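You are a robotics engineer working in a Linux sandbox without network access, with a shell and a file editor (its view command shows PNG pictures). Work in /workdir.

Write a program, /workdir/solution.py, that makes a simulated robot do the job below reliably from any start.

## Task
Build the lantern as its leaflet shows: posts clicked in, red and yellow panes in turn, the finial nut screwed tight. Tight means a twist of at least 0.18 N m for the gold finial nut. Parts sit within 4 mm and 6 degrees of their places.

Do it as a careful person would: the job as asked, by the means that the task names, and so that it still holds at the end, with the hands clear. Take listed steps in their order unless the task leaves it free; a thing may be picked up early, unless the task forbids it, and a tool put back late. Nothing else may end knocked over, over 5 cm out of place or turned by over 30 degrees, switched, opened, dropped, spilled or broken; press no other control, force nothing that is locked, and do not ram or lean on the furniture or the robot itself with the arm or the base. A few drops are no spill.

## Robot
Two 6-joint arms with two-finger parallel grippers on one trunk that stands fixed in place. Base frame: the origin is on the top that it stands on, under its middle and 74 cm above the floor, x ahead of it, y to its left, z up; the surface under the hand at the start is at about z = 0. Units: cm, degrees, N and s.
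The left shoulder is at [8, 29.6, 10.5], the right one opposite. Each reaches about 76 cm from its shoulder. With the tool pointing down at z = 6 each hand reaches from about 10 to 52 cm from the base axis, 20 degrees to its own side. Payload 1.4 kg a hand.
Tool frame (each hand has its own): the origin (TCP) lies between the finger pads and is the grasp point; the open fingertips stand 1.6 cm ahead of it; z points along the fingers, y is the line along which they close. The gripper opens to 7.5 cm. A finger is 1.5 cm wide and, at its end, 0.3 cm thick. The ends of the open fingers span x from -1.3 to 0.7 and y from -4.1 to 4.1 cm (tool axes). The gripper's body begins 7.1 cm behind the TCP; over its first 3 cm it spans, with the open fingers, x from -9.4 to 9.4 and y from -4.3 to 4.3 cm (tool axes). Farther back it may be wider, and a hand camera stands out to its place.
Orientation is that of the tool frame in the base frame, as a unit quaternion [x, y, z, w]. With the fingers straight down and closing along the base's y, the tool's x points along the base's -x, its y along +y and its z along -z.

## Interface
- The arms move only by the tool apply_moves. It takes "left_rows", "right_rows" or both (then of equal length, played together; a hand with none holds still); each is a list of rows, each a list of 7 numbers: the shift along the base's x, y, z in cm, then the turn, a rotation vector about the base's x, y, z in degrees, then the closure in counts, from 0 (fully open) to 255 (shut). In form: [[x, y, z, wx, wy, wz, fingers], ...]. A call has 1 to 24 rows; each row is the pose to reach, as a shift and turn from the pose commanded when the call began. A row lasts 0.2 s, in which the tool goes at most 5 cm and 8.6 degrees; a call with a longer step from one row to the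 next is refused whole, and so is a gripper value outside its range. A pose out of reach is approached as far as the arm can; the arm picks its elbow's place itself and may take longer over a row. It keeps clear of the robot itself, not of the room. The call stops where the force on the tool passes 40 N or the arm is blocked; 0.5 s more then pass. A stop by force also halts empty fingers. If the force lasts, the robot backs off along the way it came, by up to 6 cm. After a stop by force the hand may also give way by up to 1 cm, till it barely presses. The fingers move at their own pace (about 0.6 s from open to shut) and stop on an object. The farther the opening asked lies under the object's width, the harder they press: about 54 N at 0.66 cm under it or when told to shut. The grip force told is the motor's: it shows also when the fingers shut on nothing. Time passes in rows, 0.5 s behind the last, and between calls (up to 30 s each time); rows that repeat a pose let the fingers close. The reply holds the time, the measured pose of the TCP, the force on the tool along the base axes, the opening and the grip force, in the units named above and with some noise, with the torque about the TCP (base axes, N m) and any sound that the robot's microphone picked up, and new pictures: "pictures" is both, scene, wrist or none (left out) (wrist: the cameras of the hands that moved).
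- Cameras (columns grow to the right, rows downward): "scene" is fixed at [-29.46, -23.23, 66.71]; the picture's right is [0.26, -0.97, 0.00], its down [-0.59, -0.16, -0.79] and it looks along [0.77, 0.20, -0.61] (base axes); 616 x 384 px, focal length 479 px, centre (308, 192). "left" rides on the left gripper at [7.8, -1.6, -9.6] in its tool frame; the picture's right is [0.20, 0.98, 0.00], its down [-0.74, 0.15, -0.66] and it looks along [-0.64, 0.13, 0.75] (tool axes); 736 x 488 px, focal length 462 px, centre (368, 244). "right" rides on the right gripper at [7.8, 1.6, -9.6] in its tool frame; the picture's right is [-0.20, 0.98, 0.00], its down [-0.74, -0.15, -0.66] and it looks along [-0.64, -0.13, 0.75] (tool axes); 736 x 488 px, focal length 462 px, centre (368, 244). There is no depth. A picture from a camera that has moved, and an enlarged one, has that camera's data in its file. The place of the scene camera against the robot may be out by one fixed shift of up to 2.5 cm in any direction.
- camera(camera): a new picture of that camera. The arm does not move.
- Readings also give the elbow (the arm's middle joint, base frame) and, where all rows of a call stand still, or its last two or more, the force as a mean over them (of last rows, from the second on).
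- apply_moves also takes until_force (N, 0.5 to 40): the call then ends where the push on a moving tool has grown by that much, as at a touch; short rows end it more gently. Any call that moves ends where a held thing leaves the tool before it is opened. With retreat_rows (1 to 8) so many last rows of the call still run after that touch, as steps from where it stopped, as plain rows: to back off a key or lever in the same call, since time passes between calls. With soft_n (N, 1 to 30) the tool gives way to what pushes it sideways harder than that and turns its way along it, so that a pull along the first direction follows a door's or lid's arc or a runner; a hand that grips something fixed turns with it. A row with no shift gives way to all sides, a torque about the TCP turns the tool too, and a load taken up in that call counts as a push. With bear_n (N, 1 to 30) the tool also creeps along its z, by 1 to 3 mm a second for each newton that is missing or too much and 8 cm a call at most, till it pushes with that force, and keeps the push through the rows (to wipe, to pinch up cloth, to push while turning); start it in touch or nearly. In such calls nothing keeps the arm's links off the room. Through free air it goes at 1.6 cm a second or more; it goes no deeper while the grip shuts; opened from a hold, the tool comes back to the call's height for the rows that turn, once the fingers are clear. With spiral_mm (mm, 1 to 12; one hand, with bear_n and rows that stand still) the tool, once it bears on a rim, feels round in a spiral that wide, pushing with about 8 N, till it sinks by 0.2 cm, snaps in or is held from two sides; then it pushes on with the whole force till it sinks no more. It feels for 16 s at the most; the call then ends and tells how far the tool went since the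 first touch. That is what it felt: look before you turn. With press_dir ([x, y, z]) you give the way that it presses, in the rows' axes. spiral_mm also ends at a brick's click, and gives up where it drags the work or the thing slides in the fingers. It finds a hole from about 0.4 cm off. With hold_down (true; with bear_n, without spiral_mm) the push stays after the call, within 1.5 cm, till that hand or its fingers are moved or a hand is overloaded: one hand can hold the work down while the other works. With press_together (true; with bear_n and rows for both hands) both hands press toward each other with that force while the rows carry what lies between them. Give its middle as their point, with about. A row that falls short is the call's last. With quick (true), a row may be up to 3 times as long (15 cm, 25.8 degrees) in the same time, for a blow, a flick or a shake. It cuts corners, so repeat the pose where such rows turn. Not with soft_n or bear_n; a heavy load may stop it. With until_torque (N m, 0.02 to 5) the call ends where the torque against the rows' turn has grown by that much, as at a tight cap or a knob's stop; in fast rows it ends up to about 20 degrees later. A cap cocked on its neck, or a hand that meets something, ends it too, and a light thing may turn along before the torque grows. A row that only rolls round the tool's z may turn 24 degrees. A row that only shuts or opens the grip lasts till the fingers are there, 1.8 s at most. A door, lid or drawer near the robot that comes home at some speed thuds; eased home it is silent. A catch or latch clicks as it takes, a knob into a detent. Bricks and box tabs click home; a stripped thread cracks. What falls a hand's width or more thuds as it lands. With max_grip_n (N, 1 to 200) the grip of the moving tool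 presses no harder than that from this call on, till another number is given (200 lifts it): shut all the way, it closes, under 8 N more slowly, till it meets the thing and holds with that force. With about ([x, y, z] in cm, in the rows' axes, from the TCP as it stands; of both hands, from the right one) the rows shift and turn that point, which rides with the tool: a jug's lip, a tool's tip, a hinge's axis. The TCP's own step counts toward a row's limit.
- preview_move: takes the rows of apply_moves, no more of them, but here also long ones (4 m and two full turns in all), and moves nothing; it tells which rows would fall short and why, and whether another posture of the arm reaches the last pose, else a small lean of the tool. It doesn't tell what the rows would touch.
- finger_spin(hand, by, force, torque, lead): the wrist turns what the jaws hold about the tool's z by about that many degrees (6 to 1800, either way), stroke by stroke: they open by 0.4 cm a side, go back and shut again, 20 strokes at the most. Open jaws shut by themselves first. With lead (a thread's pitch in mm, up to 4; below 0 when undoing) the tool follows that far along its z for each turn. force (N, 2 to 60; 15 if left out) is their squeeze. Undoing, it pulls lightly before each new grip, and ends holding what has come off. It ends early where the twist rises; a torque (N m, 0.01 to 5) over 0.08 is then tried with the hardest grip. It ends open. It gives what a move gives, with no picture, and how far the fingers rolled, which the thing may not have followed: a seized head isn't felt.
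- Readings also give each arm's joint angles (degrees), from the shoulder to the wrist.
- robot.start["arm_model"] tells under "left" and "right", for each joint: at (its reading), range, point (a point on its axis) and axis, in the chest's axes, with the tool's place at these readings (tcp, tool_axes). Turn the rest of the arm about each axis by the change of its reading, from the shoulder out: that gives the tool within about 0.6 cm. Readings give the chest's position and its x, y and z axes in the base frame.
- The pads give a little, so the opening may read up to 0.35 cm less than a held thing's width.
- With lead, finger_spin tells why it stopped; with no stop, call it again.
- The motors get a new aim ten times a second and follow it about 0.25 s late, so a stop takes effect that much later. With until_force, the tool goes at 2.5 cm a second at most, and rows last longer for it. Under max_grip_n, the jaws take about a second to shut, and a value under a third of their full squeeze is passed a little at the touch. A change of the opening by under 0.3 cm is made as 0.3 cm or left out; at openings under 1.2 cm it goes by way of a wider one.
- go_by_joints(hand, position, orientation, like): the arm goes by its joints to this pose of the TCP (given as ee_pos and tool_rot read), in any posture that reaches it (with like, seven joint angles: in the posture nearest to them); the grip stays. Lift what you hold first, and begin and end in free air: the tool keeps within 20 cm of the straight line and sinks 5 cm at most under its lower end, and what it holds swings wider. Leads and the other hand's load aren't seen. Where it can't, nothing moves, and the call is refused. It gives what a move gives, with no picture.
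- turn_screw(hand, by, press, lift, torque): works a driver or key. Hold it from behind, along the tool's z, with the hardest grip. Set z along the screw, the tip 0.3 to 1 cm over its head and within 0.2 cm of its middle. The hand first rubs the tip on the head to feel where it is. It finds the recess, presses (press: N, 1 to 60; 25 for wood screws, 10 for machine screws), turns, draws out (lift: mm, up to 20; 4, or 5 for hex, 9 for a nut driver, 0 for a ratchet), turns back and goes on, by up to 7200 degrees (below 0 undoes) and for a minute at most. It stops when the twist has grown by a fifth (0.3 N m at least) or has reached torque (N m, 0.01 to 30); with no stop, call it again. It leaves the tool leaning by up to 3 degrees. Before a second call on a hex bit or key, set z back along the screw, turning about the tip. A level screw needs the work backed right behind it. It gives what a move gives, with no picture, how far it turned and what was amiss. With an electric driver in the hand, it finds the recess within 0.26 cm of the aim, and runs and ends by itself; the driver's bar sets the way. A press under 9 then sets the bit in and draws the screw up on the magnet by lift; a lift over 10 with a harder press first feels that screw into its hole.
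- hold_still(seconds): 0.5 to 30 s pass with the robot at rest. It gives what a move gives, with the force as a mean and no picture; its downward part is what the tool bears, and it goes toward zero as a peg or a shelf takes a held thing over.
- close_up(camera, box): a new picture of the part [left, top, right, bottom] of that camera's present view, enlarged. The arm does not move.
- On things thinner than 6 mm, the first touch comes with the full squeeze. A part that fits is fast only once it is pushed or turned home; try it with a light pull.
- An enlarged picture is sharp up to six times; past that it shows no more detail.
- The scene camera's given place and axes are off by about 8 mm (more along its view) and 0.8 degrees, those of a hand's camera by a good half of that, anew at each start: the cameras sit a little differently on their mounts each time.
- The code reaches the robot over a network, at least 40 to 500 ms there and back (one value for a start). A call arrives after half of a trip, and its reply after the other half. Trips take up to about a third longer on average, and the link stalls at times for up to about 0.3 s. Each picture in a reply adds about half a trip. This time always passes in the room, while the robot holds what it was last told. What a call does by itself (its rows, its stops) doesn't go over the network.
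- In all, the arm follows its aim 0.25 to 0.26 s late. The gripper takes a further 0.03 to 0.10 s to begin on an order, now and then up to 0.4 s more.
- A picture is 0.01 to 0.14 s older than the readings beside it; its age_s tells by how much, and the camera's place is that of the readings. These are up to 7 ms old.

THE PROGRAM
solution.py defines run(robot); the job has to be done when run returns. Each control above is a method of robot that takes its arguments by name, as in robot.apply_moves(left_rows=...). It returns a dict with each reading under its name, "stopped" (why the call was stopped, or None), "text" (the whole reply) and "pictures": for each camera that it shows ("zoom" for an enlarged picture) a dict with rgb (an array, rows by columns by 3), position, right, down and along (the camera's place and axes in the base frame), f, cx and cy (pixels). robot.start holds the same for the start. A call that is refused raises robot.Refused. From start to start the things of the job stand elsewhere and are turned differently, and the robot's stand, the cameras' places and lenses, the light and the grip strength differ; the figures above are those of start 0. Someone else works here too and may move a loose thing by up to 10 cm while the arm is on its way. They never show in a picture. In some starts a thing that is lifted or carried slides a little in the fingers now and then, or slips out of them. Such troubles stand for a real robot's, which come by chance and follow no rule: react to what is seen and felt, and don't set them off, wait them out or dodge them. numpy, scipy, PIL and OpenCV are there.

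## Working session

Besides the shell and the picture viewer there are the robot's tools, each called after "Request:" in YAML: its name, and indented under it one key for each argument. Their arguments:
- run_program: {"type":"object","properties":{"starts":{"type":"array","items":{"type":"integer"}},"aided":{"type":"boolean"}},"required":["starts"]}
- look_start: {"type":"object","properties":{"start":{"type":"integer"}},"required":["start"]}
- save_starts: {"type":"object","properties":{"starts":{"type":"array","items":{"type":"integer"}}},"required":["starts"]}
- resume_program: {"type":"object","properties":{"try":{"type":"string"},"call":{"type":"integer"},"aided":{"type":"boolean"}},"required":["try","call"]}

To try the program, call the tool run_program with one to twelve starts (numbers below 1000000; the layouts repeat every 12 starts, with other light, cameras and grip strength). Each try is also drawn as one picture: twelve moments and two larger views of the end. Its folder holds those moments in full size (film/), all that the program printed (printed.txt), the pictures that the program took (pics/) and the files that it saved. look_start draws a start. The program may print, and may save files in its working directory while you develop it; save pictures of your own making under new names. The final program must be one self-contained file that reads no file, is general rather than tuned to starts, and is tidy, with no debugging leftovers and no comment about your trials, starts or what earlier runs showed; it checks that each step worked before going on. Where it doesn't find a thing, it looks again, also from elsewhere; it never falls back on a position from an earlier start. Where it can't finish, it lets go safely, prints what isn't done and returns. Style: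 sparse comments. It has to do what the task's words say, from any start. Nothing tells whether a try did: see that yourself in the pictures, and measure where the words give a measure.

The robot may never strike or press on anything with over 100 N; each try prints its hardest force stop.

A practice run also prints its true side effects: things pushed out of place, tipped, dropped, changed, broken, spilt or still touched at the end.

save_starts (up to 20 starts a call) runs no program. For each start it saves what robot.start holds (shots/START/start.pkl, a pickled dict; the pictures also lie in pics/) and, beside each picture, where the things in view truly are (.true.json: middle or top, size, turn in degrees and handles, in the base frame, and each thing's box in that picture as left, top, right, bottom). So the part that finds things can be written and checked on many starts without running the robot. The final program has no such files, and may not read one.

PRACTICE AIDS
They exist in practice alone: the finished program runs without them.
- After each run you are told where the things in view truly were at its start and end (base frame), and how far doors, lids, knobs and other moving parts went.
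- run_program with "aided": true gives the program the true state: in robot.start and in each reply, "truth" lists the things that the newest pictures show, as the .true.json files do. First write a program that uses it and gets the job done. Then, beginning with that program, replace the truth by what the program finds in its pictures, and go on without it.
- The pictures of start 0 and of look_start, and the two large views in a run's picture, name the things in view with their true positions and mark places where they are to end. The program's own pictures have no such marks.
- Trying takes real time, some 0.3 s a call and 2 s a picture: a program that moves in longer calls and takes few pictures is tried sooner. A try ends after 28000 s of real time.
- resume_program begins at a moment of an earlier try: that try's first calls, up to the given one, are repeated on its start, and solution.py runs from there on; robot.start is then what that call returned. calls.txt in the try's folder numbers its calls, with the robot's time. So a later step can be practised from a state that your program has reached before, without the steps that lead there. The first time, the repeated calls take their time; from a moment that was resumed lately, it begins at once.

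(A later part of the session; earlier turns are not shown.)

```bash
cd /workdir && sed -n 290,560p src/g_job.py; cat src/h_run.py
```

```text
            aimed = self.hover(plan, goal, aside)
            if self.lower(arm, aimed, max(seat.mouth - 0.8, 0), 0.3):
                for z in (1, -0.05) if seat.kind == "ring" else (-0.05,):
                    self.lower(arm, aimed, z, 0.5, until_force=18)
            if (arm.hand.T - goal())[2, 3] < 0.5 or seat.kind == "roof" and self.seek(arm, goal):
                return aimed()
            arm.slide(goal(seat.shifts()[-1]), 0.5)
        raise Trouble(f"the {seat.kind} does not go in")

    def press(self, arm, T, most):
        """Presses straight down over the pose T till a click is heard, and eases off."""
        for _ in range(16):
            if arm.clicked or arm.force[2] > most or arm.hand.place[2] < T[2, 3] - 0.5:
                break
            ran = arm.settle(pose((*T[:2, 3], arm.hand.place[2] - 0.3), T[:3, :3]), 0, 1)
            show(arm, f"press at {(arm.hand.T - T)[:3, 3].round(2)} {apart(arm.hand.T, T)[1]:.1f}")  #D
            if not ran:
                break
        arm.slide(arm.hand.T, 0.5)

    def thumb(self, arm, post):
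        """Presses a post home with the shut fingertips."""
        back = arm.hand.T
        tip = apply(pose(R=back[:3, :3]), [(-0.4, 0, 1.4), (0.65, 0, 1.4)])
        goal = lambda z: pose(apply(post.world(), (0, 0, 9 + z)) - tip[np.argmin(tip[:, 2])], back[:3, :3])
        arm.jaws(0, max_grip_n=200)
        arm.slide(goal(1.2))
        arm.settle(goal(0.6), 0.08)
        arm.clicked = False
        self.press(arm, goal(0), THUMB_PUSH)
        arm.slide(goal(1.2), 0.5)
        arm.slide(back)

    def let_go(self, plan, T, loose=False):
        """Notes that the part is now in its seat, at T."""
        part, plan.arm.held = plan.arm.held, None
        part.parent, part.T, plan.seat.part, plan.seat.loose = None, T, part, loose
        part.attach(plan.seat.holder)
        part.rest = part.T.copy()

    def confirm(self, plan):
        """Sees that the part sits in its seat."""
        seat, part = plan.seat, plan.seat.part
        fit = self.fix([plan.arm, self.room.other(plan.arm)], seat.holder, 0.8, loose=part)
        middle = (0, 0, BULK[part.kind][-1][3] / 2)
        cm, degrees = norm(apply(part.T, middle) - apply(part.rest, middle)), angle(part.axis, UP)
        if part.kind == "roof":
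            degrees = 2 * apart(part.T, part.rest)[1]
        print("  confirm", part.kind, np.round(fit.support([part]), 2), round(cm, 2), round(degrees, 1), true_of(self, part))  #D
        if fit.support([part])[0] < 0.45 or cm > 0.6 or degrees > 8:
            if fit.support([part])[0] < 0.6:
                self.room.lose(part)
            seat.part, part.rest = None, part.T.copy()
            raise Trouble(f"the {part.kind} does not sit right")

    def set_down(self, part, plan):
        arm, seat, goal = plan.arm, plan.seat, self.aim(part, plan)
        self.park(self.room.other(arm))
        arm.travel(goal(seat.shifts()[0]))
        arm.slide(goal(seat.shifts()[-1]))
        self.lower(arm, goal, -0.15, 0.3)
        self.let_go(plan, goal() @ part.T if seat.settled is None else seat.node.world() @ seat.settled)
        self.withdraw(plan)

    def put(self, part, plan):
        arm, seat, goal = plan.arm, plan.seat, self.aim(part, plan)
        if not seat.holder:
            return self.set_down(part, plan)
        points = apply(seat.node.world(), np.array(SIGHTS[part.kind]) + (0, 0, seat.mouth))
        poses = [backed(goal(), 5), *(move @ goal() for move in seat.moves()), goal((0, 0, seat.mouth))]
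        self.park(self.room.other(arm))
        arm.travel(goal(seat.shifts()[0]), self.glance(arm, seat.holder))
        if not self.watch(arm, seat.holder, points, poses):
            arm.park()
            self.watch(arm, seat.holder, points, poses)
            arm.travel(goal(seat.shifts()[0]))
        self.sight(arm, seat.holder, 1.2)
        clicks = part.kind == "post" and seat.holder is self.base
        try:
            for d in seat.shifts()[:-1]:
                arm.settle(goal(d), 0.2, 2)
            if part.kind == "nut":
                return self.thread(plan, goal)
            home = self.enter(plan, goal)
            if clicks:
                self.press(arm, home, IN_GRIP_PUSH)
        except Trouble:
            if arm.held:
                for d in seat.shifts()[::-1]:
                    arm.slide(goal(d), 0.8)
            raise
        self.let_go(plan, goal() @ part.T, clicks and not arm.clicked)
        self.withdraw(plan)
        self.confirm(plan)

    def touch(self, arm, goal, below=0.2):
        """Lowers the tool toward the goal till it bears on something; gives its pose there."""
        lag, force, height = arm.lag(), arm.force[2], lambda: (arm.hand.T - goal())[2, 3]
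        for _ in range(14):
            ran = arm.settle(goal((0, 0, height() - 0.15)), 0, 1)
            show(arm, f"touch {(arm.hand.T - goal())[:3, 3].round(2)}")  #D
            if not ran or arm.lag() - lag > 0.3 or arm.force[2] > max(force, 2) + 9 or height() < -below:
                break
        return goal((0, 0, height()))

    def stroke_ends(self, arm, T, centre):
        """How far the hand can turn from the pose T about the rod, clockwise and back."""
        q, room = arm.solve(orbit(T, centre, np.arange(-130, 131, 5)))
        ok = (room > 5) & (np.abs(q[:, 4]) < 1.2) & (arm.clearance(q, 4.6, False, self.room.family(self.base)) > 0.5)
        on, back = (5 * np.argmin(np.r_[side, False]) for side in (ok[25::-1], ok[27:]))
        on = min(on, max(65, 130 - back))
        return -on, min(back, 130 - on)

    def thread(self, plan, goal):
        """Starts the nut on the rod, and tries with a light pull whether it has caught."""
        arm, nut = plan.arm, plan.arm.held
        for aside in ASIDE:
            aimed = self.hover(plan, goal, aside)
            arm.nudge((0, 0, 0.4))
            free, T = arm.lag(), self.touch(arm, aimed)
            centre = (T @ nut.T)[:3, 3]
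            end, start = self.stroke_ends(arm, T, centre)
            end = max(end, -FIRST_TURN)
            arm.swing(shifted(T, -0.2 * UP), centre, end, until_torque=TWIST)
            show(arm, f"first turn {end} {start} free {free:.2f}")  #D
            arm.slide(shifted(orbit(T, centre, end), 0.5 * UP))
            show(arm, "pull")  #D
            if arm.lag() < free - 0.17:
                arm.slide(orbit(T, centre, end))
                self.let_go(plan, orbit(T, centre, end) @ nut.T, True)
                return self.screw(plan, T)
            arm.swing(shifted(T, 0.5 * UP), centre, min(start, 30))
            arm.swing(shifted(T, 0.8 * UP), centre, 0)
        raise Trouble("the nut does not catch on the thread")

    def tighten(self, arm, T, centre, end, friction):
        """Turns the nut on in small steps; tells whether its twist, less the joints' friction, came up to TWIST."""
        for degrees in np.arange(arm.turned(T) - 2, end - 5, -2)[:12]:
            arm.play([arm.to_read(orbit(T, centre, degrees))] * 2)
            show(arm, f"tighten {degrees:.0f} {friction:.2f}")  #D
            if arm.torque[2] - friction > TWIST:
                print(f"The nut's twist is {arm.torque[2] - friction:.2f} N m.")
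                return True
        return False

    def screw(self, plan, T):
        """Screws the nut tight in strokes from the tool pose T. It bears down a little, so that the base does not turn along."""
        arm, seat, nut = plan.arm, plan.seat, plan.seat.part
        centre, top, turned, friction, tight = nut.place, nut.T[2, 3], 0, [0.1], False
        other = self.room.other(arm)
        level = T = shifted(T, (centre[2] + plan.hold.height - apply(T, (0, 0, 1.2))[2]) * UP)
        arm.jaws(plan.hold.opening)
        try:
            other.travel_to_one(other.parking()[None])
            end, start = self.stroke_ends(arm, T, centre)
            print("  strokes", end, start, centre)  #D
            while not tight:
                if turned > 9 * 360 or start - end < 40:
                    raise Trouble("the nut does not come tight")
                nut.T[2, 3] = nut.rest[2, 3] = max(top - turned / 360 * PITCH, NUT_SEAT)
                level = shifted(T, (max(nut.T[2, 3], min(top, NUT_SEAT + 0.35)) - top) * UP)
                arm.swing(level, centre, start)
                arm.settle(orbit(level, centre, start), 0.1, 1)
                arm.jaws(0, max_grip_n=plan.hold.grip)
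                bearing = shifted(level, -0.3 * UP)
                ran = 2.1 < arm.width < 3.1 and arm.swing(bearing, centre, end, until_torque=0.22)
                show(arm, f"turn {start - arm.turned(T):.0f} {turned:.0f}")  #D
                if not 2.1 < arm.width < 3.1:
                    raise Trouble("the nut is not between the fingers")
                if ran and arm.torque[2] < np.median(friction) + 0.15:
                    friction.append(arm.torque[2])
                else:
                    tight = self.tighten(arm, bearing, centre, end, np.median(friction))
                    peek(self, "tightened")  #D
                turned += max(start - arm.turned(T), 20)
                arm.jaws(plan.hold.opening)
        finally:
            arm.jaws(plan.hold.opening)
            arm.swing(level, centre, 0)
            self.withdraw(plan)
        nut.T[2, 3] = nut.rest[2, 3] = NUT_SEAT
        seat.loose = False
        self.confirm(plan)

    def secure(self, seat):
        """Comes back to a post that has not clicked, or to a nut that is not tight."""
        part = seat.part
        self.plan = plan = Planner(self.room, part).in_place(seat)
        if plan.score == -np.inf:
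            raise Trouble(f"no way to get at the {part.kind}")
        if part.kind == "nut":
            self.grasp(part, plan)
            return self.screw(plan, plan.arm.hand.T)
        self.approach(part, plan)
        for _ in range(2):
            self.thumb(plan.arm, part)
            seat.loose = not plan.arm.clicked
            self.confirm(plan)
            if not seat.loose:
                return
        print("A post was pressed hard, but no click was heard.")
        seat.loose = False

    def park(self, *arms):
        """Parks these arms; if one finds no way, the other arm makes room first."""
        for arm in arms:
            try:
                arm.park()
            except Trouble:
                self.room.other(arm).make_room()
                arm.park()

    def open_seats(self):
        return [seat for seat in self.steps if not seat.part or seat.loose]

    def advance(self, seat):
        """One move toward filling this seat."""
        part = self.plan and self.plan.arm.held
        if part:
            self.plan = self.onward(self.plan.arm, [seat] if self.plan.hold.use == "final" and part.kind == seat.kind else [])
        elif seat.part:
            return self.secure(seat)
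        else:
            move = self.choose(seat)
            if not move:
                return
            part, self.plan = move
            tell_plan(self, seat)  #D
            self.take(part, self.plan)
        self.put(part, self.plan)

    def build(self):
        """Goes through the leaflet. After a setback, and at the end, it looks everything over."""
        self.base = self.base or self.survey.begin()
        self.steps = self.steps or lantern_seats(self.base, self.room.arms)
        self.room.seats += [s for s in self.steps if s not in self.room.seats]
        moves, unsure = Counter(), False
        while unsure or self.open_seats():
            seat = next(iter(self.open_seats()), None)
            moves[seat] += 1
            if moves[seat] > 24:
                raise Trouble("too many setbacks")
            try:
                if unsure:
                    self.look_over()
                    unsure = False
                else:
                    checkpoint(self)  #D
                    self.room.whim = np.clip(0.4 * (moves[seat] - 3), 0, 2)
                    self.advance(seat)
                    unsure = not self.open_seats()
            except (Trouble, ValueError, self.robot.Refused) as trouble:
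                traceback.print_exc() if not isinstance(trouble, Trouble) else 0  #D
                print("Setback:", trouble)
                unsure = True

    def leave(self):
        """Sets down what a hand still holds, and takes the hands clear."""
        for _ in range(3):
            try:
                if self.plan and self.plan.arm.held:
                    self.plan = self.onward(self.plan.arm, [])
                    self.put(self.plan.arm.held, self.plan)
                return self.park(*self.room.arms)
            except (Trouble, ValueError, self.robot.Refused) as trouble:
                print("Setback:", trouble)


def run(robot):
    job = Job(robot)
    try:
        job.build()
    except (Trouble, ValueError, robot.Refused) as trouble:
        print("Giving up:", trouble)
    job.leave()
    left = [seat.kind for seat in job.open_seats()] if job.steps else ["the whole lantern"]
    print("Not done: " + ", ".join(left) if left else "The lantern is built.")
```

```bash
cd /workdir && cat w/t75.py; python3 w/t75.py | tail -40; cat w/log.sh; cat w/sum.sh
```

```text
import glob,re,collections
S=collections.defaultdict(list)
for f in sorted(glob.glob('runs/0[34][0-9]_*/log.txt')+glob.glob('runs/0[34][0-9]_*/dbg.txt')):
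    if int(f[5:8])<30: continue
    cur=None
    for l in open(f):
        m=re.match(r'(RED|YELLOW|POST|RING|ROOF|NUT) (DETOUR)? ?\[(.*?)\] (\S+) (\w+) lean (\S+) (\S+)',l)
        if m: cur=dict(k=m[1].replace('YELLOW','RED'),d=bool(m[2]),run=f[5:].split('/')[0],n=0,w=None,arm=m[5],lean=m[7],p=m[3],x=[]);S[cur['k'],cur['d']].append(cur)
        elif l.startswith('CHECKPOINT'): cur=None
        elif cur and 'closed' in l: cur['w']=float(re.search(r' w (\S+)',l)[1])
        elif cur and re.search(r'lower (0.7|0.4|2.[89]|10.\d|11.\d) ',l): cur['n']+=1;cur['x'].append(re.search(r'at (\[.*?\])',l)[1])
for k,v in S.items():
    print(k,len(v),sorted(collections.Counter(c['n'] for c in v).items()))
for c in S['RED',True]:
    if c['n']>1 : print(c['run'],c['arm'],c['lean'],c['p'],c['w'],c['n'],c['x'][:3])
print([ (c['run'],c['arm'],c['lean'],c['p'],c['x']) for c in S['RED',True] if c['n']==1 and c['w']>4][:40])
('RED', True) 132 [(0, 28), (1, 71), (2, 18), (3, 8), (4, 2), (5, 2), (9, 3)]
('ROOF', False) 67 [(0, 1), (1, 64), (2, 2)]
('NUT', True) 110 [(0, 110)]
('NUT', False) 67 [(0, 67)]
('RING', True) 24 [(0, 24)]
('POST', True) 66 [(0, 42), (1, 19), (2, 1), (3, 2), (4, 1), (9, 1)]
033_start134 right 35.0  33.  -28.8   0.5 5.03 2 ['[ 0.6  -0.07  1.37]', '[0.09 0.04 0.88]']
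033_start139 right 35.0  35.9 -26.6   0.5 5.05 4 ['[ 0.47 -0.09  1.27]', '[ 0.61 -0.03  1.34]', '[ 0.5  -0.02  1.35]']
033_start141 right 10.0  32.4 -35.9   0.5 5.05 3 ['[ 0.12 -0.04  1.19]', '[ 0.33 -0.07  1.23]', '[ 0.06 -0.06  0.85]']
035_start209 right 25.0  34.8 -41.6   0.5 0.31 3 ['[-0.1  -0.03  1.31]', '[ 0.01 -0.16  1.56]', '[-0.1  -0.    0.81]']
035_start211 right 35.0  35.9 -25.7   0.5 5.05 2 ['[ 0.64 -0.21  1.28]', '[0.02 0.06 0.78]']
035_start214 right 35.0  38.  -26.3   0.5 5.03 2 ['[ 0.68 -0.05  1.38]', '[-0.02 -0.03  0.8 ]']
037_start218 right 35.0  33.1 -28.7   0.5 5.04 2 ['[ 0.65 -0.15  1.29]', '[-0.03 -0.08  0.83]']
037_start219 right 35.0  35.4 -26.    0.5 5.03 4 ['[1.1  0.08 1.34]', '[ 0.64 -0.04  1.42]', '[ 0.55 -0.05  1.24]']
037_start227 right 60.0 52.8  9.9  0.5 0.32 3 ['[ 0.06 -0.06  1.17]', '[-0.03 -0.01  1.19]', '[-0.01 -0.03  0.86]']
039_start25 right 24.0  29.3 -31.1   0.6 5.04 3 ['[ 0.84 -0.16  1.18]', '[ 1.06 -0.07  1.34]', '[-0.02 -0.06  0.76]']
039_start31 right 60.0  41.7 -35.7   0.5 5.03 3 ['[0.47 0.05 1.3 ]', '[ 0.46 -0.11  1.4 ]', '[0.09 0.04 0.93]']
039_start31 right 30.0  35.9 -25.9   0.4 5.03 3 ['[ 0.62 -0.04  1.24]', '[ 0.64 -0.1   1.32]', '[-0.11  0.05  0.71]']
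039_start31 right 65.0  41.7 -35.8   0.5 5.03 2 ['[ 0.38 -0.17  1.33]', '[-0.04  0.08  0.75]']
039_start31 right 60.0  43.4 -27.4   0.4 5.03 2 ['[ 0.34 -0.08  1.38]', '[0.01 0.03 0.92]']
039_start31 right 40.0  35.9 -25.9   0.5 5.03 2 ['[ 0.6  -0.12  1.34]', '[0.22 0.01 0.96]']
043_start308 right 30.0  23.3 -10.8   1.1 0.34 2 ['[-0.21  0.01  1.25]', '[-0.01  0.    0.77]']
043_start310 right 25.0  37.7 -26.7   0.5 5.05 2 ['[ 0.93 -0.01  1.32]', '[-0.1  -0.08  0.85]']
044_start322 right 15.0  38.1 -26.4   0.5 5.04 2 ['[ 0.44 -0.13  1.21]', '[-0.01  0.03  0.87]']
044_start323 left 45.0 52.8 10.   0.5 0.33 2 ['[ 0.01 -0.06  1.15]', '[-0.04 -0.03  0.86]']
044_start325 right 25.0  29.4 -31.    0.5 5.07 2 ['[ 0.65 -0.11  1.3 ]', '[ 0.32 -0.01  1.  ]']
044_start326 right 35.0  32.9 -28.8   0.5 5.03 9 ['[ 0.55 -0.03  1.32]', '[ 0.43 -0.07  1.24]', '[ 0.31 -0.01  1.18]']
046_start335 right 60.0 52.6 10.   0.5 0.33 3 ['[ 0.15 -0.17  1.47]', '[ 0.02 -0.02  1.38]', '[ 0.08 -0.12  0.99]']
046_start335 right 45.0 52.3  2.5  0.5 0.33 3 ['[-0.01 -0.01  1.2 ]', '[ 0.02 -0.04  1.44]', '[-0.02 -0.04  0.75]']
046_start337 right 25.0  29.8 -30.7   0.5 5.04 2 ['[ 0.72 -0.08  1.27]', '[-0.01  0.07  0.81]']
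046_start338 right 55.0  40.7 -30.    0.5 5.05 5 ['[ 0.5  -0.16  1.32]', '[ 0.43 -0.07  1.35]', '[ 0.27 -0.12  1.24]']
046_start338 right 35.0  33.2 -28.9   0.5 5.05 2 ['[ 0.71 -0.15  1.31]', '[ 0.13 -0.    0.91]']
047_start343 right 30.0  36.1 -25.8   0.5 5.04 5 ['[ 0.65 -0.17  1.36]', '[ 0.38 -0.08  1.18]', '[ 0.61 -0.02  1.08]']
047_start343 right 60.0  41.9 -35.6   0.5 5.04 9 ['[ 0.35 -0.01  1.36]', '[ 0.3  -0.05  1.24]', '[ 0.34 -0.14  1.2 ]']
047_start346 right 30.0  37.8 -26.4   0.5 5.05 2 ['[ 0.96 -0.11  1.31]', '[-0.12 -0.02  0.62]']
047_start346 right 60.0  52.9 -27.5   0.5 5.0 2 ['[ 0.27 -0.03  1.1 ]', '[ 0.06 -0.04  0.86]']
047_start346 right 45.0  37.9 -26.4   0.5 5.05 9 ['[ 0.56 -0.01  1.38]', '[ 0.66 -0.04  1.42]', '[ 0.48 -0.01  1.31]']
047_start346 right 35.0  38.  -26.4   0.5 5.05 2 ['[ 0.86 -0.09  1.33]', '[0.1  0.12 0.8 ]']
047_start347 left 45.0 52.6 10.   0.5 0.32 2 ['[-0.    0.08  1.4 ]', '[-0.07 -0.03  0.89]']
[('033_start133', 'right', '25.0', ' 29.8 -30.8   0.5', ['[ 0.   -0.06  0.68]']), ('033_start133', 'right', '35.0', ' 37.2 -32.3   0.5', ['[-0.02 -0.04  0.89]']), ('033_start139', 'right', '30.0', ' 36.  -26.2   0.5', ['[ 0.01 -0.04  0.75]']), ('033_start141', 'right', '35.0', ' 32.8 -27.4   0.5', ['[0.08 0.02 0.75]']), ('033_start142', 'right', '30.0', ' 38.1 -26.4   0.5', ['[ 0.03 -0.01  0.86]']), ('033_start142', 'right', '15.0', ' 38.1 -26.4   0.5', ['[-0.07  0.05  0.76]']), ('033_start142', 'right', '15.0', ' 38.1 -26.4   0.5', ['[ 0.07 -0.05  0.79]']), ('033_start142', 'right', '35.0', ' 38.2 -26.5   0.5', ['[-0.02  0.05  0.71]']), ('035_start211', 'right', '30.0', ' 36.  -25.7   0.5', ['[0.01 0.07 0.81]']), ('035_start214', 'right', '30.0', ' 37.9 -26.1   0.5', ['[ 0.09 -0.05  0.67]']), ('035_start214', 'right', '15.0', ' 37.9 -26.1   0.5',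 ['[-0.01  0.    0.81]']), ('035_start214', 'right', '15.0', ' 38.  -26.3   0.5', ['[-0.04 -0.03  0.77]']), ('036_start9', 'right', '10.0', ' 25.3 -27.4   0.5', ['[0.05 0.   0.81]']), ('037_start217', 'right', '25.0', ' 29.7 -30.8   0.5', ['[0.12 0.09 0.96]']), ('037_start217', 'right', '35.0', ' 36.9 -32.3   0.5', ['[ 0.05 -0.06  0.78]']), ('037_start219', 'right', '20.0', ' 35.5 -26.    0.5', ['[-0.04  0.    0.84]']), ('039_start25', 'right', '54.0', ' 35.  -41.    0.6', ['[-0.01 -0.04  0.76]']), ('039_start25', 'right', '54.0', ' 35.3 -41.    0.6', ['[ 0.01 -0.04  0.8 ]']), ('039_start25', 'right', '34.0', ' 37.  -32.7   0.5', ['[ 0.01 -0.    0.75]']), ('039_start26', 'right', '54.0', ' 40.5 -30.    0.4', ['[0.01 0.11 0.75]']), ('039_start26', 'right', '54.0', ' 40.5 -30.3   0.4', ['[-0.03  0.06  0.77]']), ('039_start26', 'right', '34.0', ' 33.1 -29.2   0.5', ['[-0.02  0.    0.8 ]']), ('039_start7', 'left', '75.0', ' 35.8 -26.4   0.4', ['[0.02 0.   0.91]']), ('039_start7', 'right', '30.0', ' 35.8 -26.4   0.4', ['[0.06 0.02 0.84]']), ('039_start7', 'right', '70.0', ' 43.3 -27.7   0.4', ['[ 0.22 -0.    1.12]']), ('039_start7', 'right', '40.0', ' 35.9 -26.3   0.4', ['[ 0.02 -0.02  0.83]']), ('043_start310', 'right', '15.0', ' 37.8 -26.6   0.5', ['[-0.06 -0.06  0.86]']), ('043_start310', 'right', '15.0', ' 37.7 -26.6   0.5', ['[0.05 0.04 0.74]']), ('043_start310', 'right', '35.0', ' 37.8 -26.6   0.5', ['[-0.01  0.04  0.73]']), ('044_start321', 'right', '35.0', ' 32.8 -27.8   0.5', ['[-0.05 -0.02  0.72]']), ('044_start322', 'right', '30.0', ' 38.1 -26.4   0.5', ['[-0.03  0.08  0.81]']), ('044_start322', 'right', '15.0', ' 38.1 -26.4   0.5', ['[ 0.01 -0.06  0.79]']), ('044_start322', 'right', '35.0', ' 38.1 -26.4   0.5', ['[-0.02  0.01  0.85]']), ('044_start325', 'right', '35.0',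 ' 36.7 -32.4   0.5', ['[ 0.03 -0.06  0.82]']), ('044_start326', 'right', '55.0', ' 40.6 -30.3   0.4', ['[ 0.02 -0.11  0.97]']), ('045_start327', 'right', '20.0', ' 35.4 -26.3   0.5', ['[0.02 0.08 0.75]']), ('045_start327', 'right', '30.0', ' 35.3 -26.2   0.5', ['[ 0.09 -0.09  0.86]']), ('045_start331', 'right', '30.0', ' 36.1 -25.7   0.5', ['[ 0.29 -0.09  1.01]']), ('045_start331', 'right', '40.0', ' 36.  -25.8   0.5', ['[ 0.03 -0.05  0.6 ]']), ('046_start334', 'right', '30.0', ' 38.  -26.8   0.5', ['[0.15 0.02 0.84]'])]
#!/bin/bash
# short view of a run's log
f=$1/log.txt; [ -f $f ] || f=$1/printed.txt
grep -v "scan\|sighting\|sweep\|^  CUT.*was asked" $f | sed "s/ None//g; s/\[\"stopped in row.*//; s/\['stopped in row.*/STOP/; s/ \[\]$//" | cut -c1-${2:-170}
#!/bin/bash
# notable lines of a batch
for d in /workdir/runs/$1_*; do echo "== $(basename $d) $(grep -c '^  miss' $d/log.txt) hovers; $(grep twist $d/log.txt)"; grep "CUT\|PRESS\|SHOVE" $d/log.txt | grep -v "was asked\|amount asked" | sed 's/"[a-z]* joints allow[^"]*", //; s/ cam .* F / F /' | cut -c1-${2:-260} | head -5; done
```

```bash
cd /workdir && w/log.sh runs/047_start346 170 | grep -n "" | sed -n '/^[0-9]*:.*\b60[0-9]\b/,$p' | head -120
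```

```text
237:  [600] lower -0.1 at [ 0.09 -0.03 -0.08] right lag [ 0.8 -1.2  5.1] F [0.2 0.4 3.2] tq [-0.01  0.06 -0.01] w 5.0
238:  [604] fix pane rack: 0.00:0 all 0.99:189 | 0.98:152 all 0.97:344 palm(0.7,0.1) palm(0.3,0.0) pane rack(0.1,0.0)
239:  confirm red [ 0.97 68.69] 0.07 0.3
240:CHECKPOINT 604 t=846
241:RED DETOUR [ 37.9 -26.4   0.5] 9.0 right lean 45.0 45.0
242:  [608] fix pane rack: 1.00:4 all 0.99:202 palm(1.8,0.2) pane rack(0.2,0.1)
243:  [611] fix pane rack: 1.00:4 all 0.99:198 palm(0.4,0.0) pane rack(0.2,0.0)
244:  [615] closed right lag [-0.9  0.7 -1.3] F [-0.5  0.2  0. ] tq [ 0.    0.   -0.02] w 5.05
245:  watch 597 13.0 [[34. 15. 21.]] [-54.  -4. 114.  32.  12.  72.]
246:  [622] fix pane rack: 0.00:0/1.00:127 all 0.98:242 | 1.00:111/0.98:57 all 0.99:262 palm(1.7,0.5) palm(3.0,0.8) red(6.9,3.2) pane rack(0.1,0.1)
247:  [628] fix pane rack: 1.00:12/0.98:124 all 0.97:261 | 1.00:112/1.00:60 all 1.00:288 palm(0.9,0.1) palm(0.3,0.0) red(0.1,0.1) pane rack(0.3,0.0)
248:  miss [0.15 0.33]
249:  [632] lower 0.7 at [ 0.56 -0.01  1.38] right lag [ 6.3 -0.5  7.8] F [-0.1 -1.4  5.6] tq [0.05 0.13 0.04] w 5.05
250:  [636] fix pane rack: 0.92:10/0.99:122 all 0.97:253 | 1.00:112/1.00:60 all 0.99:269 palm(0.3,0.0) palm(0.1,0.0) red(9.4,6.9) pane rack(0.1,0.0)
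251:  miss [0.14 6.85]
252:  [640] fix pane rack: 1.00:5/0.96:124 all 0.95:241 | 1.00:111/0.93:41 all 0.98:246 palm(1.1,0.2) palm(0.5,0.1) red(0.1,0.1) pane rack(0.4,0.1)
253:  miss [0.15 0.46]
254:  [643] lower 0.7 at [ 0.66 -0.04  1.42] right lag [ 5.3 -0.6  6.8] F [ 2.4 -0.6  4.6] tq [0.03 0.1  0.08] w 5.05
255:  [646] fix pane rack: 1.00:7/0.98:126 all 0.97:246 | 1.00:112/1.00:55 all 1.00:262 palm(1.3,0.1) palm(0.4,0.0) red(7.5,5.5) pane rack(0.4,0.0)
256:  miss [0.22 5.38]
257:  [650] fix pane rack: 0.50:1/0.99:124 all 0.97:239 | 1.00:111/0.94:52 all 0.98:255 palm(0.4,0.1) palm(0.2,0.2) red(0.0,0.1) pane rack(0.1,0.1)
258:  miss [0.12 0.33]
259:  [655] lower 0.7 at [ 0.48 -0.01  1.31] right lag [ 3.6 -0.5  6.4] F [-0.6 -0.1  5.1] tq [0.01 0.12 0.03] w 5.05
260:  [658] fix pane rack: 0.00:0/0.99:126 all 0.97:238 | 1.00:111/1.00:55 all 1.00:259 palm(0.9,0.2) palm(0.6,0.1) red(4.7,3.4) pane rack(0.4,0.1)
261:  miss [0.19 3.08]
262:  [662] fix pane rack: 0.00:0/0.98:126 all 0.96:243 | 1.00:111/1.00:39 all 1.00:243 palm(0.7,0.0) palm(0.2,0.0) red(0.1,0.1) pane rack(0.3,0.0)
263:  miss [0.09 0.45]
264:  [666] lower 0.7 at [ 0.56 -0.03  1.4 ] right lag [4.1 0.2 4.8] F [-1.  -0.4  3.9] tq [0.02 0.14 0.01] w 5.05
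265:  [669] fix pane rack: 0.00:0/0.98:128 all 0.96:241 | 1.00:112/1.00:58 all 1.00:262 palm(0.5,0.1) palm(0.2,0.0) red(6.7,4.9) pane rack(0.2,0.0)
266:  miss [0.16 4.77]
267:  [673] fix pane rack: 0.00:0/0.98:128 all 0.97:239 | 1.00:111/1.00:40 all 1.00:243 palm(0.3,0.0) palm(0.1,0.0) red(0.1,0.1) pane rack(0.1,0.0)
268:  miss [0.03 0.21]
269:  [678] lower 0.7 at [ 0.32 -0.08  1.42] right lag [ 3.4 -0.3  7.4] F [-0.1  0.9  5.1] tq [-0.04  0.15 -0.01] w 5.05
270:  [683] fix pane rack: 0.00:0/1.00:128 all 0.98:241 | 1.00:112/0.97:59 all 0.99:262 palm(0.1,0.1) palm(0.1,0.0) red(6.7,4.8) pane rack(0.1,0.0)
271:  miss [0.06 4.92]
272:  [687] fix pane rack: 0.00:0/0.97:129 all 0.96:243 | 1.00:113/0.98:55 all 0.99:259 palm(0.9,0.1) palm(0.4,0.0) red(0.0,0.1) pane rack(0.3,0.0)
273:  miss [0.16 0.3 ]
274:  [695] lower 0.7 at [0.33 0.02 1.38] right lag [ 3.2 -0.1  7.2] F [ 0.2 -0.6  4.1] tq [-0.05  0.08  0.05] w 5.08
275:  [699] fix pane rack: 0.00:0/0.98:130 all 0.98:240 | 1.00:112/1.00:58 all 1.00:261 palm(0.3,0.1) palm(0.3,0.1) red(4.7,3.3) pane rack(0.2,0.1)
276:  miss [0.06 3.17]
277:  [702] fix pane rack: 0.00:0/1.00:130 all 0.98:241 | 1.00:111/0.94:52 all 0.99:254 palm(0.2,0.1) palm(0.1,0.0) red(0.1,0.2) pane rack(0.1,0.0)
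278:  miss [0.06 0.76]
279:  [704] lower 0.7 at [0.23 0.02 1.44] right lag [ 2.3 -0.7  7.9] F [-1.3 -0.9  3.7] tq [-0.09  0.13 -0.01] w 5.08
280:  [709] fix pane rack: 0.00:0/0.97:129 all 0.96:241 | 1.00:112/1.00:57 all 1.00:259 palm(0.3,0.1) palm(0.3,0.0) red(3.8,2.6) pane rack(0.1,0.0)
281:  miss [0.09 2.92]
282:  [712] fix pane rack: 0.00:0/0.98:131 all 0.98:243 | 1.00:111/0.95:40 all 0.99:242 palm(0.4,0.0) palm(0.1,0.0) red(0.1,0.1) pane rack(0.1,0.0)
283:  miss [0.04 0.37]
284:  [718] lower 0.7 at [0.33 0.01 1.38] right lag [ 3.1 -0.8  8.9] F [ 1.  -1.5  3.4] tq [-0.08  0.13  0.05] w 5.08
285:  [723] fix pane rack: 0.00:0/0.98:134 all 0.98:246 | 1.00:114/1.00:57 all 1.00:261 palm(0.5,0.2) palm(0.3,0.2) red(6.1,4.2) pane rack(0.2,0.1)
286:  miss [0.14 4.91]
287:  [727] fix pane rack: 0.00:0/0.96:134 all 0.98:268 | 1.00:112/1.00:58 all 1.00:278 palm(1.0,0.3) palm(0.3,0.1) red(0.1,0.4) pane rack(0.2,0.2)
288:  miss [0.29 0.81]
289:  [735] lower 0.7 at [0.24 0.1  1.46] right lag [1.3 0.9 6.1] F [ 0.1 -0.7  3.4] tq [-0.02  0.1   0.  ] w 5.08
290:Setback: the red does not go in
291:  review base 0.86 [0.1 0.3] [0.9 0.9 0.4 1.  0.5 0.6 0.9 0.9]
292:  review pane rack 0.95 [0.1 0.3] [1. 1. 1.]
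293:  review post rack 0.88 [0.3 0.4] [0.9]
294:  review roof 0.91 [0.3 0.2] [0.9]
295:  review nut 0.84 [0.2 1.3] [1.]
296:CHECKPOINT 761 t=1017
297:  [764] lower -0.1 at [ 0.08  0.03 -0.2 ] right lag [-0.9 -0.4  1.4] F [ 0.  -0.7  2.4] tq [-0.01  0.09  0.01] w 5.08
298:CHECKPOINT 766 t=1026
299:RED DETOUR [34.  4.  0.] -2.6 right lean 5.0 5.0
300:  [769] fix red: 1.00:174 all 1.00:174 palm(1.7,1.0) red(1.7,1.3)
301:  [772] fix red: 1.00:178 all 1.00:178 palm(0.4,0.1) red(0.3,0.1)
302:  [776] touch [0.08 0.1  0.43] right lag [-2.9 -1.2 -0.5] F [ 2.9 -1.6  1.7] tq [0.03 0.05 0.04] w 6.78
303:  [777] touch [-0.01 -0.05  0.21] right lag [-3.1 -1.6 -1.2] F [-1.8  0.   0.9] tq [-0.01  0.   -0.07] w 6.78
304:  [778] touch [-0.05 -0.06  0.05] right lag [-3.6 -2.1 -1.3] F [-0.3 -0.6  1.4] tq [-0.02  0.07 -0.01] w 6.78
305:  [779] touch [-0.    0.   -0.07] right lag [-3.6 -2.1 -1. ] F [-2.5 -0.9  3.8] tq [-0.09 -0.11  0.02] w 6.78
306:  [780] touch [-0.01  0.01 -0.08] right lag [-3.6 -2.   0.4] F [-0.6 -1.3  7.7] tq [-0.06 -0.06 -0.02] w 6.78
307:  [781] touch [-0.01 -0.08 -0.1 ] right lag [-3.7 -2.7  1.7] F [ 1.   0.9 12.7] tq [-0.04 -0.04  0.01] w 6.78
308:  [782] closed right lag [-3.8 -3.2  1.6] F [-1.1  0.9 12. ] tq [-0.08 -0.13  0.  ] w 5.03
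309:  [787] lower -0.1 at [-0.02  0.03  0.08] right lag [0.8 0.5 6.3] F [-0.1  0.7  9.6] tq [ 0.3  -0.08  0.03] w 5.0
310:CHECKPOINT 789 t=1068
311:RED DETOUR [ 38.  -26.4   0.5] 0.1 right lean 30.0 60.0
312:  [792] fix red: 1.00:132 all 1.00:132 palm(2.8,0.2) red(0.4,0.4)
313:  [795] fix red: 1.00:126 all 1.00:126 palm(0.6,0.0) red(0.5,0.2)
314:  [799] touch [-0.08  0.1   0.47] right lag [-7.3  5.1  4.9] F [-5.3  0.3 13.6] tq [1.43 1.   0.8 ] w 6.75
315:  [800] touch [-0.08  0.1   0.44] right lag [-8.1  6.1  6.1] F [-7.8 -5.5 16.9] tq [1.69 1.19 0.94] w 6.75
316:  [801] touch [-0.08  0.06  0.44] right lag [-8.9  6.7  7.6] F [-8.3 -5.3 19.8] tq [2.07 1.43 1.14] w 6.75
317:  [803] closed right lag [-1.9  1.9  1.1] F [-1.4 -3.4  0.1] tq [0.05 0.02 0.  ] w 5.03
318:  watch 598 14.5 [[41. -1. 23.]] [-58.  13.  96.  15.  -5.  89.]
319:  [810] fix pane rack: 0.00:0/1.00:127 all 0.96:254 | 0.98:55/0.98:58 all 0.98:217 palm(2.3,1.1) palm(3.5,0.9) red(4.8,0.8) pane rack(0.3,0.1)
320:  [816] fix pane rack: 0.97:12/0.99:124 all 0.97:272 | 1.00:50/0.83:56 all 0.94:212 palm(0.5,0.2) palm(0.1,0.1) red(0.1,0.2) pane rack(0.3,0.2)
321:  miss [0.12 0.36]
322:  [818] lower 0.7 at [0.01 0.16 0.53] right lag [-1.4 -0.1  0.7] F [ 0.1 -1.1  1.6] tq [0.   0.08 0.03] w 5.03
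323:  [819] lower -0.1 at [ 0.03 -0.14  0.08] right lag [-1.2 -1.4  2. ] F [0.1 2.1 1.1] tq [-0.01  0.09 -0.04] w 5.03
324:  [823] fix pane rack: 0.99:22 all 0.97:255 | 1.00:59 all 0.98:203 palm(2.0,0.2) palm(0.8,0.1) pane rack(0.3,0.0)
325:  confirm red [  1.   130.38] 0.13 3.1
326:CHECKPOINT 823 t=1125
327:RED DETOUR [ 26.2 -15.1   1.1] 0.8 right lean 6.0 5.0
328:  [827] fix pane rack: 1.00:78 all 0.98:208 palm(4.5,0.3) pane rack(0.3,0.2)
329:  [830] fix pane rack: 1.00:72 all 0.97:263 palm(0.9,0.1) pane rack(0.5,0.0)
330:  [833] closed right lag [-0.3  0.8  1.3] F [-1.2  0.9 -0.4] tq [-0.02 -0.04  0.03] w 0.33
331:  watch 586 14.3 [[17.  8. 26.]] [-38.  -2. 103.  55. -36. -37.]
332:  [838] fix base: 0.96:209/0.94:64 all 0.92:550 | 0.91:209/1.00:57 all 0.93:488 palm(1.3,0.2) palm(3.2,0.2) red(1.0,0.3) base(0.1,0.0)
333:  [844] fix base: 0.93:252/0.71:20 all 0.91:563 | 0.89:198/1.00:51 all 0.92:473 palm(1.0,0.1) palm(0.4,0.2) red(0.3,0.2) base(0.4,0.1)
334:  miss [0.2  0.19]
335:  [848] lower 0.7 at [-0.08  0.03  0.77] right lag [ 0.7 -0.3  2.4] F [ 1.5 -1.2  1.8] tq [-0.01  0.04  0.  ] w 0.33
336:  [849] lower -0.1 at [-0.04  0.07  0.  ] right lag [0.3 0.3 3. ] F [ 1.6 -0.5  6.6] tq [-0.02  0.06  0.03] w 0.33
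337:  [853] fix base: 0.97:219 all 0.93:556 | 0.87:189 all 0.90:462 palm(1.0,0.1) palm(0.3,0.1) base(0.2,0.0)
338:  confirm red [ 0.97 88.06] 0.1 0.0
339:CHECKPOINT 853 t=1165
340:RED  [ 26.2 -15.    1.1] 12.0 right lean 15.0 15.0
341:  [857] fix base: 0.96:188 all 0.92:509 palm(1.5,0.3) base(0.1,0.1)
342:  [860] fix base: 0.95:216 all 0.92:586 palm(0.5,0.3) base(0.2,0.1)
343:  [864] closed right lag [0.3 0.6 0.4] F [-2.5 -1.1 -0.8] tq [ 0.03 -0.05  0.  ] w 0.33
344:  watch 592 14.1 [[16. 11. 28.]] [-34.  -3. 108.  55. -56. -35.]
345:  [870] fix base: 0.97:163/0.99:75 all 0.95:496 | 0.89:255/1.00:52 all 0.90:613 palm(0.6,0.4) palm(3.9,0.2) red(7.7,0.8) base(0.1,0.1)
346:  [878] fix base: 0.95:203/0.74:39 all 0.92:511 | 0.86:237/1.00:44 all 0.90:590 palm(0.6,0.3) palm(0.2,0.1) red(0.4,0.3) base(0.2,0.1)
347:  miss [0.1  0.16]
348:  [881] lower 0.7 at [0.02 0.06 0.78] right lag [-2.7 -0.6  1.1] F [-1.  -1.6  0.4] tq [ 0.   -0.03  0.01] w 0.33
349:  [882] lower -0.1 at [ 0.   -0.03  0.09] right lag [-2.8 -0.9  2.4] F [2.3 1.9 6.9] tq [-0.03  0.12  0.02] w 0.33
350:  [886] fix base: 0.96:180 all 0.90:467 | 0.87:234 all 0.90:583 palm(0.7,0.2) palm(0.2,0.1) base(0.1,0.0)
351:  confirm red [ 0.96 76.83] 0.47 0.9
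352:CHECKPOINT 886 t=1198
353:RED DETOUR [ 38.  -26.4   0.5] 5.1 right lean 15.0 15.0
354:  [891] fix pane rack: 0.98:50 all 0.98:246 palm(4.1,0.6) pane rack(0.4,0.2)
355:  [893] fix pane rack: 0.98:40 all 0.97:270 palm(0.7,0.0) pane rack(0.4,0.1)
356:  [895] closed right lag [ 0.7  0.5 -1.8] F [ 1.6  1.4 -1.2] tq [-0.01 -0.02  0.03] w 5.05
```

```bash
cd /workdir && cat src/b_shapes.py; cat w/x6.py; grep -n "def true_of" -A14 w/aid.py; grep -n "def show" -A10 w/aid.py;  grep -n "def peek" -A10 w/aid.py
```

```text
# ------------------------------------------------------------------ shapes

# Brightness, redness and yellowness of each material against the table's (see tone).
TONES = {
    "table": (0, 0, 0), "wood": (-0.4, 0.28, -0.11), "post": (-0.66, 0.37, -0.05), "hole": (-1.05, 0.42, -0.11), "white": (0.17, -0.12, -0.15),
    "red": (-0.33, 0.9, -0.1), "yellow": (-0.24, 0.14, 0.67), "gold": (-0.27, 0.16, 0.6), "cream": (0.2, -0.09, -0.05),
    "tan": (0.03, -0.04, -0.005), "grey": (0.03, -0.075, -0.09), "hand": (-0.57, -0.08, -0.13), "unknown": (0, 0, 0)}
MATERIAL = {name: i for i, name in enumerate(TONES)}
TONE = np.array(list(TONES.values()))
DECK, CIRCLE, APOTHEM, ROOF_SEAT, NUT_SEAT, ROD_TOP = 2.6, 7.23, 6.26, 9.9, 13.5, 14.3


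class Piece:
    """A convex piece of a thing. Marks lie on a surface; quiet pieces only hide others."""

    def __init__(self, points, material, mark=False, quiet=False):
        self.points = P = np.asarray(points, float)
        self.material, self.mark, self.quiet = MATERIAL[material], mark, quiet or material == "unknown"
        hull = ConvexHull(P)
        self.planes = np.unique(np.round(hull.equations, 4), axis=0)
        face = np.repeat(np.arange(len(hull.simplices)), 3)
        other = hull.neighbors.ravel()
        n1, n2 = hull.equations[face, :3], hull.equations[other, :3]
        keep = (face < other) & ((n1 * n2).sum(1) < 0.99995)
        self.ends = hull.simplices[:, [[1, 2], [0, 2], [0, 1]]].reshape(-1, 2)[keep]
        self.n1, self.n2 = n1[keep], n2[keep]
        self.centre = (P.min(0) + P.max(0)) / 2
        self.radius = norm(P - self.centre, axis=1).max()


def lathe(profile, n=24, at=(0, 0)):
    a = np.arange(n) * 2 * np.pi / n
    return np.array([(at[0] + r * np.cos(t), at[1] + r * np.sin(t), z) for z, r in profile for t in a])


def block(x, y, z0, z1, at=(0, 0)):
    return np.array([(at[0] + i * x / 2, at[1] + j * y / 2, z) for i in (-1, 1) for j in (-1, 1) for z in (z0, z1)])


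def rounded(x, y, r, z0, z1):
    corner = lathe([(z0, r), (z1, r)], 8)
    return np.concatenate([corner + (i * (x / 2 - r), j * (y / 2 - r), 0) for i in (-1, 1) for j in (-1, 1)])


SHAPE = {
    "base": [Piece(lathe([(0.1, 9.4), (0.76, 9.4), (0.82, 9.34)], 6), "wood"),
             Piece(lathe([(0.3, 8.95), (DECK - 0.06, 8.95), (DECK, 8.89)], 6), "wood"),
             Piece(lathe([(DECK, 0.38), (ROD_TOP - 0.15, 0.38), (ROD_TOP, 0.26)], 16), "gold")]
    + [Piece(lathe([(DECK - 0.02, 0.56), (DECK - 0.01, 0.56)], 16, (CIRCLE, 0)) @ rz(a).T, "hole", mark=True)
       for a in range(0, 360, 60)]
    + [Piece(block(0.51, 5.28, DECK - 0.02, DECK - 0.01, (APOTHEM, 0)) @ rz(a).T, "hole", mark=True)
       for a in range(30, 360, 60)],
    "roof": [Piece(lathe([(0, 9.41), (1.1, 9.41)], 6), "wood"),
             Piece(lathe([(1.1, 9.41), (1.4, 3)], 6), "red"),
             Piece(lathe([(1.3, 5.5), (2.7, 1.9)], 6), "red", quiet=True),
             Piece(lathe([(2.1, 1.9), (3.58, 1.9)]), "red", quiet=True),
             Piece(lathe([(3.58, 1.9), (3.6, 1.9)]), "gold"),
             Piece(lathe([(3.6, 0.5), (3.61, 0.5)], 16), "hole", mark=True)],
    "post": [Piece(lathe(profile, 16), "post") for profile in (
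        [(0, 0.3), (0.15, 0.44), (1.2, 0.44)], [(1.2, 0.675), (2.4, 0.675), (2.6, 0.565)],
        [(2.6, 0.565), (2.8, 0.675), (3.05, 0.675), (3.3, 0.605)], [(3.3, 0.605), (6.9, 0.605)],
        [(6.9, 0.605), (7.15, 0.675), (7.4, 0.675), (7.6, 0.565)], [(7.6, 0.565), (7.8, 0.675), (8.9, 0.675), (9, 0.575)])],
    "red": [Piece(block(5.06, 0.39, 0, 9.1), "red")],
    "yellow": [Piece(block(5.06, 0.39, 0, 9.1), "yellow")],
    "nut": [Piece(lathe([(0, 1.37), (1.44, 1.37)]), "gold"),
            Piece(lathe([(1.44, 0.58), (1.86, 0.97), (2.42, 1.19), (3, 1.07), (3.7, 0.32)]), "gold")],
    "post rack": [Piece(rounded(12, 19, 0.4, 0.17, 2), "white")],
    "pane rack": [Piece(rounded(16, 19, 0.4, 0.17, 2), "white")],
    "finger": [Piece([(0.75, -0.08, 1.39), (0.75, 0.17, 1.39), (-0.51, -0.09, 1.38), (-0.51, 0.25, 1.38),
                      (0.79, 0.05, -1.31), (0.79, 0.63, -1.31), (-1.7, 0.4, -1.31)], "hand"),
               Piece([(-0.51, -0.09, 1.38), (0.79, 0.05, -1.31), (0.79, 0.63, -1.31), (-4.39, 0.12, -2.87), (-4.8, 1, -2.87),
                      (0.79, 2.2, -5.09), (0.23, 2.52, -6.77), (0.2, 0.4, -6.77), (-6.2, 0.5, -6.77), (-6.2, 1.8, -6.77)], "hand")],
    "palm": [Piece(points, "unknown") for points in (
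        block(10.4, 9, -9.4, -6.7, (-4.3, 0)), block(11, 13, -7.4, -6.4, (-4.4, 0)), block(4, 4, -6.7, -4.9, (-7.8, 0)),
        lathe([(-24, 3.6), (-9, 3.2)], 8, (-4.4, 0)), block(7, 1.2, -12.6, -11.3, (2, 0)))],
    "lens": [Piece(block(3.6, 3.6, -3.4, 0), "unknown")]}


def discs(*rows):
    return [Piece(lathe([(z0, r), (z1, r)], 24 if r > 1 else 16), material, mark=r < 1) for z0, z1, r, material in rows]


# The ring's faces are bright only where they look up, so it has a shape for standing, lying and standing upside down.
RING = {1: discs((0, 1.4, 2.1, "grey"), (1.4, 4.38, 2, "tan"), (4.38, 4.4, 2, "cream"), (4.4, 4.41, 0.5, "gold")),
        0: discs((0, 0.02, 2.1, "tan"), (0.02, 1.4, 2.1, "white"), (1.4, 4.38, 2, "cream"), (4.38, 4.4, 2, "tan")),
        -1: discs((-0.01, 0, 0.5, "hand"), (0, 0.02, 2.1, "white"), (0.02, 1.4, 2.1, "grey"), (1.4, 4.4, 2, "tan"))}
class Done(BaseException): pass
_run=run
import builtins
def print(*a,**k):
    if 'offline' not in vars(TAP[0]):
        with open('log.txt','a') as f: builtins.print(*a,file=f)
    if str(a[0]).startswith(('Setback','Giving','Not done','The lantern','cpu','  PRESS','A post')): builtins.print(*[str(x)[:160] for x in a[:4]],'[%d]'%TAP[0].n)
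_pe=traceback.print_exc
traceback.print_exc=lambda **k:print('Setback-TB',traceback.format_exc()[-1500:])
def run(robot):
    robot=Tap(robot)
    try:
        if 'STATE' in globals():
            job=loads(zlib.decompress(base64.b64decode(STATE)),robot);robot.n=STATE_N
            fresh=globals().get('upgrade');fresh and fresh(job)
            job.build()
        else: _run(robot)
    except Done: pass
    except Exception: traceback.print_exc()
    print('cpu',round(time.process_time()),'MB',__import__('resource').getrusage(0).ru_maxrss//1024,'calls',robot.n,'pics',robot.pics,'t',robot.last['time'])
def peek(job,tag): pass
def nut_hook(*a): pass
58:def true_of(job,node):
59-    if node is None: return None
60-    L=[t for t in TAP[0].truth or [] if KINDS.get(t['name'])==node.kind]
61-    if not L: return None
62-    c=apply(node.world(),[0,0,L[0]['size'][2]/2]);t=min(L,key=lambda t:norm(c-t['centre']));return (np.round(c-t['centre'],1).tolist(),t['centre'],t['yaw'],t['tilt'])
63-def rough_racks(room):
64-    for kinds,rack in ((('post',),'post rack'),(('red','yellow'),'pane rack')):
65-        P=room.of(*kinds);R=P[0].T[:3,:3];X=np.array([p.place for p in P])@R
66-        c=(X.min(0)+X.max(0))/2;c[2]=0;room.things.append(Node(rack,pose(R@c,R)))
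67-def truth_setup(job,truth):
68-    room=job.room;room.things=truth_nodes(truth);rough_racks(room);room.widen(room.things);room.floor=0
69-    for p in room.of('post'): p.attach(room.of('post rack')[0])
70-    for p in room.of('red','yellow'): p.attach(room.of('pane rack')[0])
71-    job.survey.begun=True;job.base=room.of('base')[0];room.seats=[s for r in room.of('post rack','pane rack') for s in rack_seats(r)]
72-    for s in room.seats: s.part=min(room.of('post','red','yellow'),key=lambda p:norm(p.place-s.node.place));s.part.rest=s.part.T.copy()
29:def show(a,tag=''):
30-    r=a.reply;print(f"  [{a.robot.n}] {tag}",a.name,'lag',((a.reading-a.command)[:3,3]*10).round(1),'F',a.force,'tq',a.torque,'w',a.width,[l[:170] for l in r['text'].split('\n') if not l.startswith(('left_','right_','chest','time','stops so')) and 'allow a turn' not in l])
31-def keep(job,fit):
32-    V=[v for v,_ in fit.looks];N=list(set(n for t in list(fit.things)+[v.camera for v in V]+list(fit.free)+[t for _,T in fit.looks for t in T] for n in t.chain()));I={n:i for i,n in enumerate(N)};I[None]=None
33-    pickle.dump(dict(nodes=[(n.kind,n.T,I[n.parent]) for n in N],looks=[(v.key,I[v.camera],[I[t] for t in T]) for v,T in fit.looks],free={I[n]:x for n,x in fit.free.items()},things=[I[t] for t in fit.things],truth=TAP[0].truth),open(f'k{TAP[0].n:04d}.pkl','wb'))
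34-import builtins
35-def print0(*a,**k):
36-    if TAP and not getattr(TAP[0],'offline',0):
37-        with open('dbg.txt','a') as f: builtins.print(*a,file=f)
38-    else: builtins.print(*a,**k)
39-_vi=View.__init__
```

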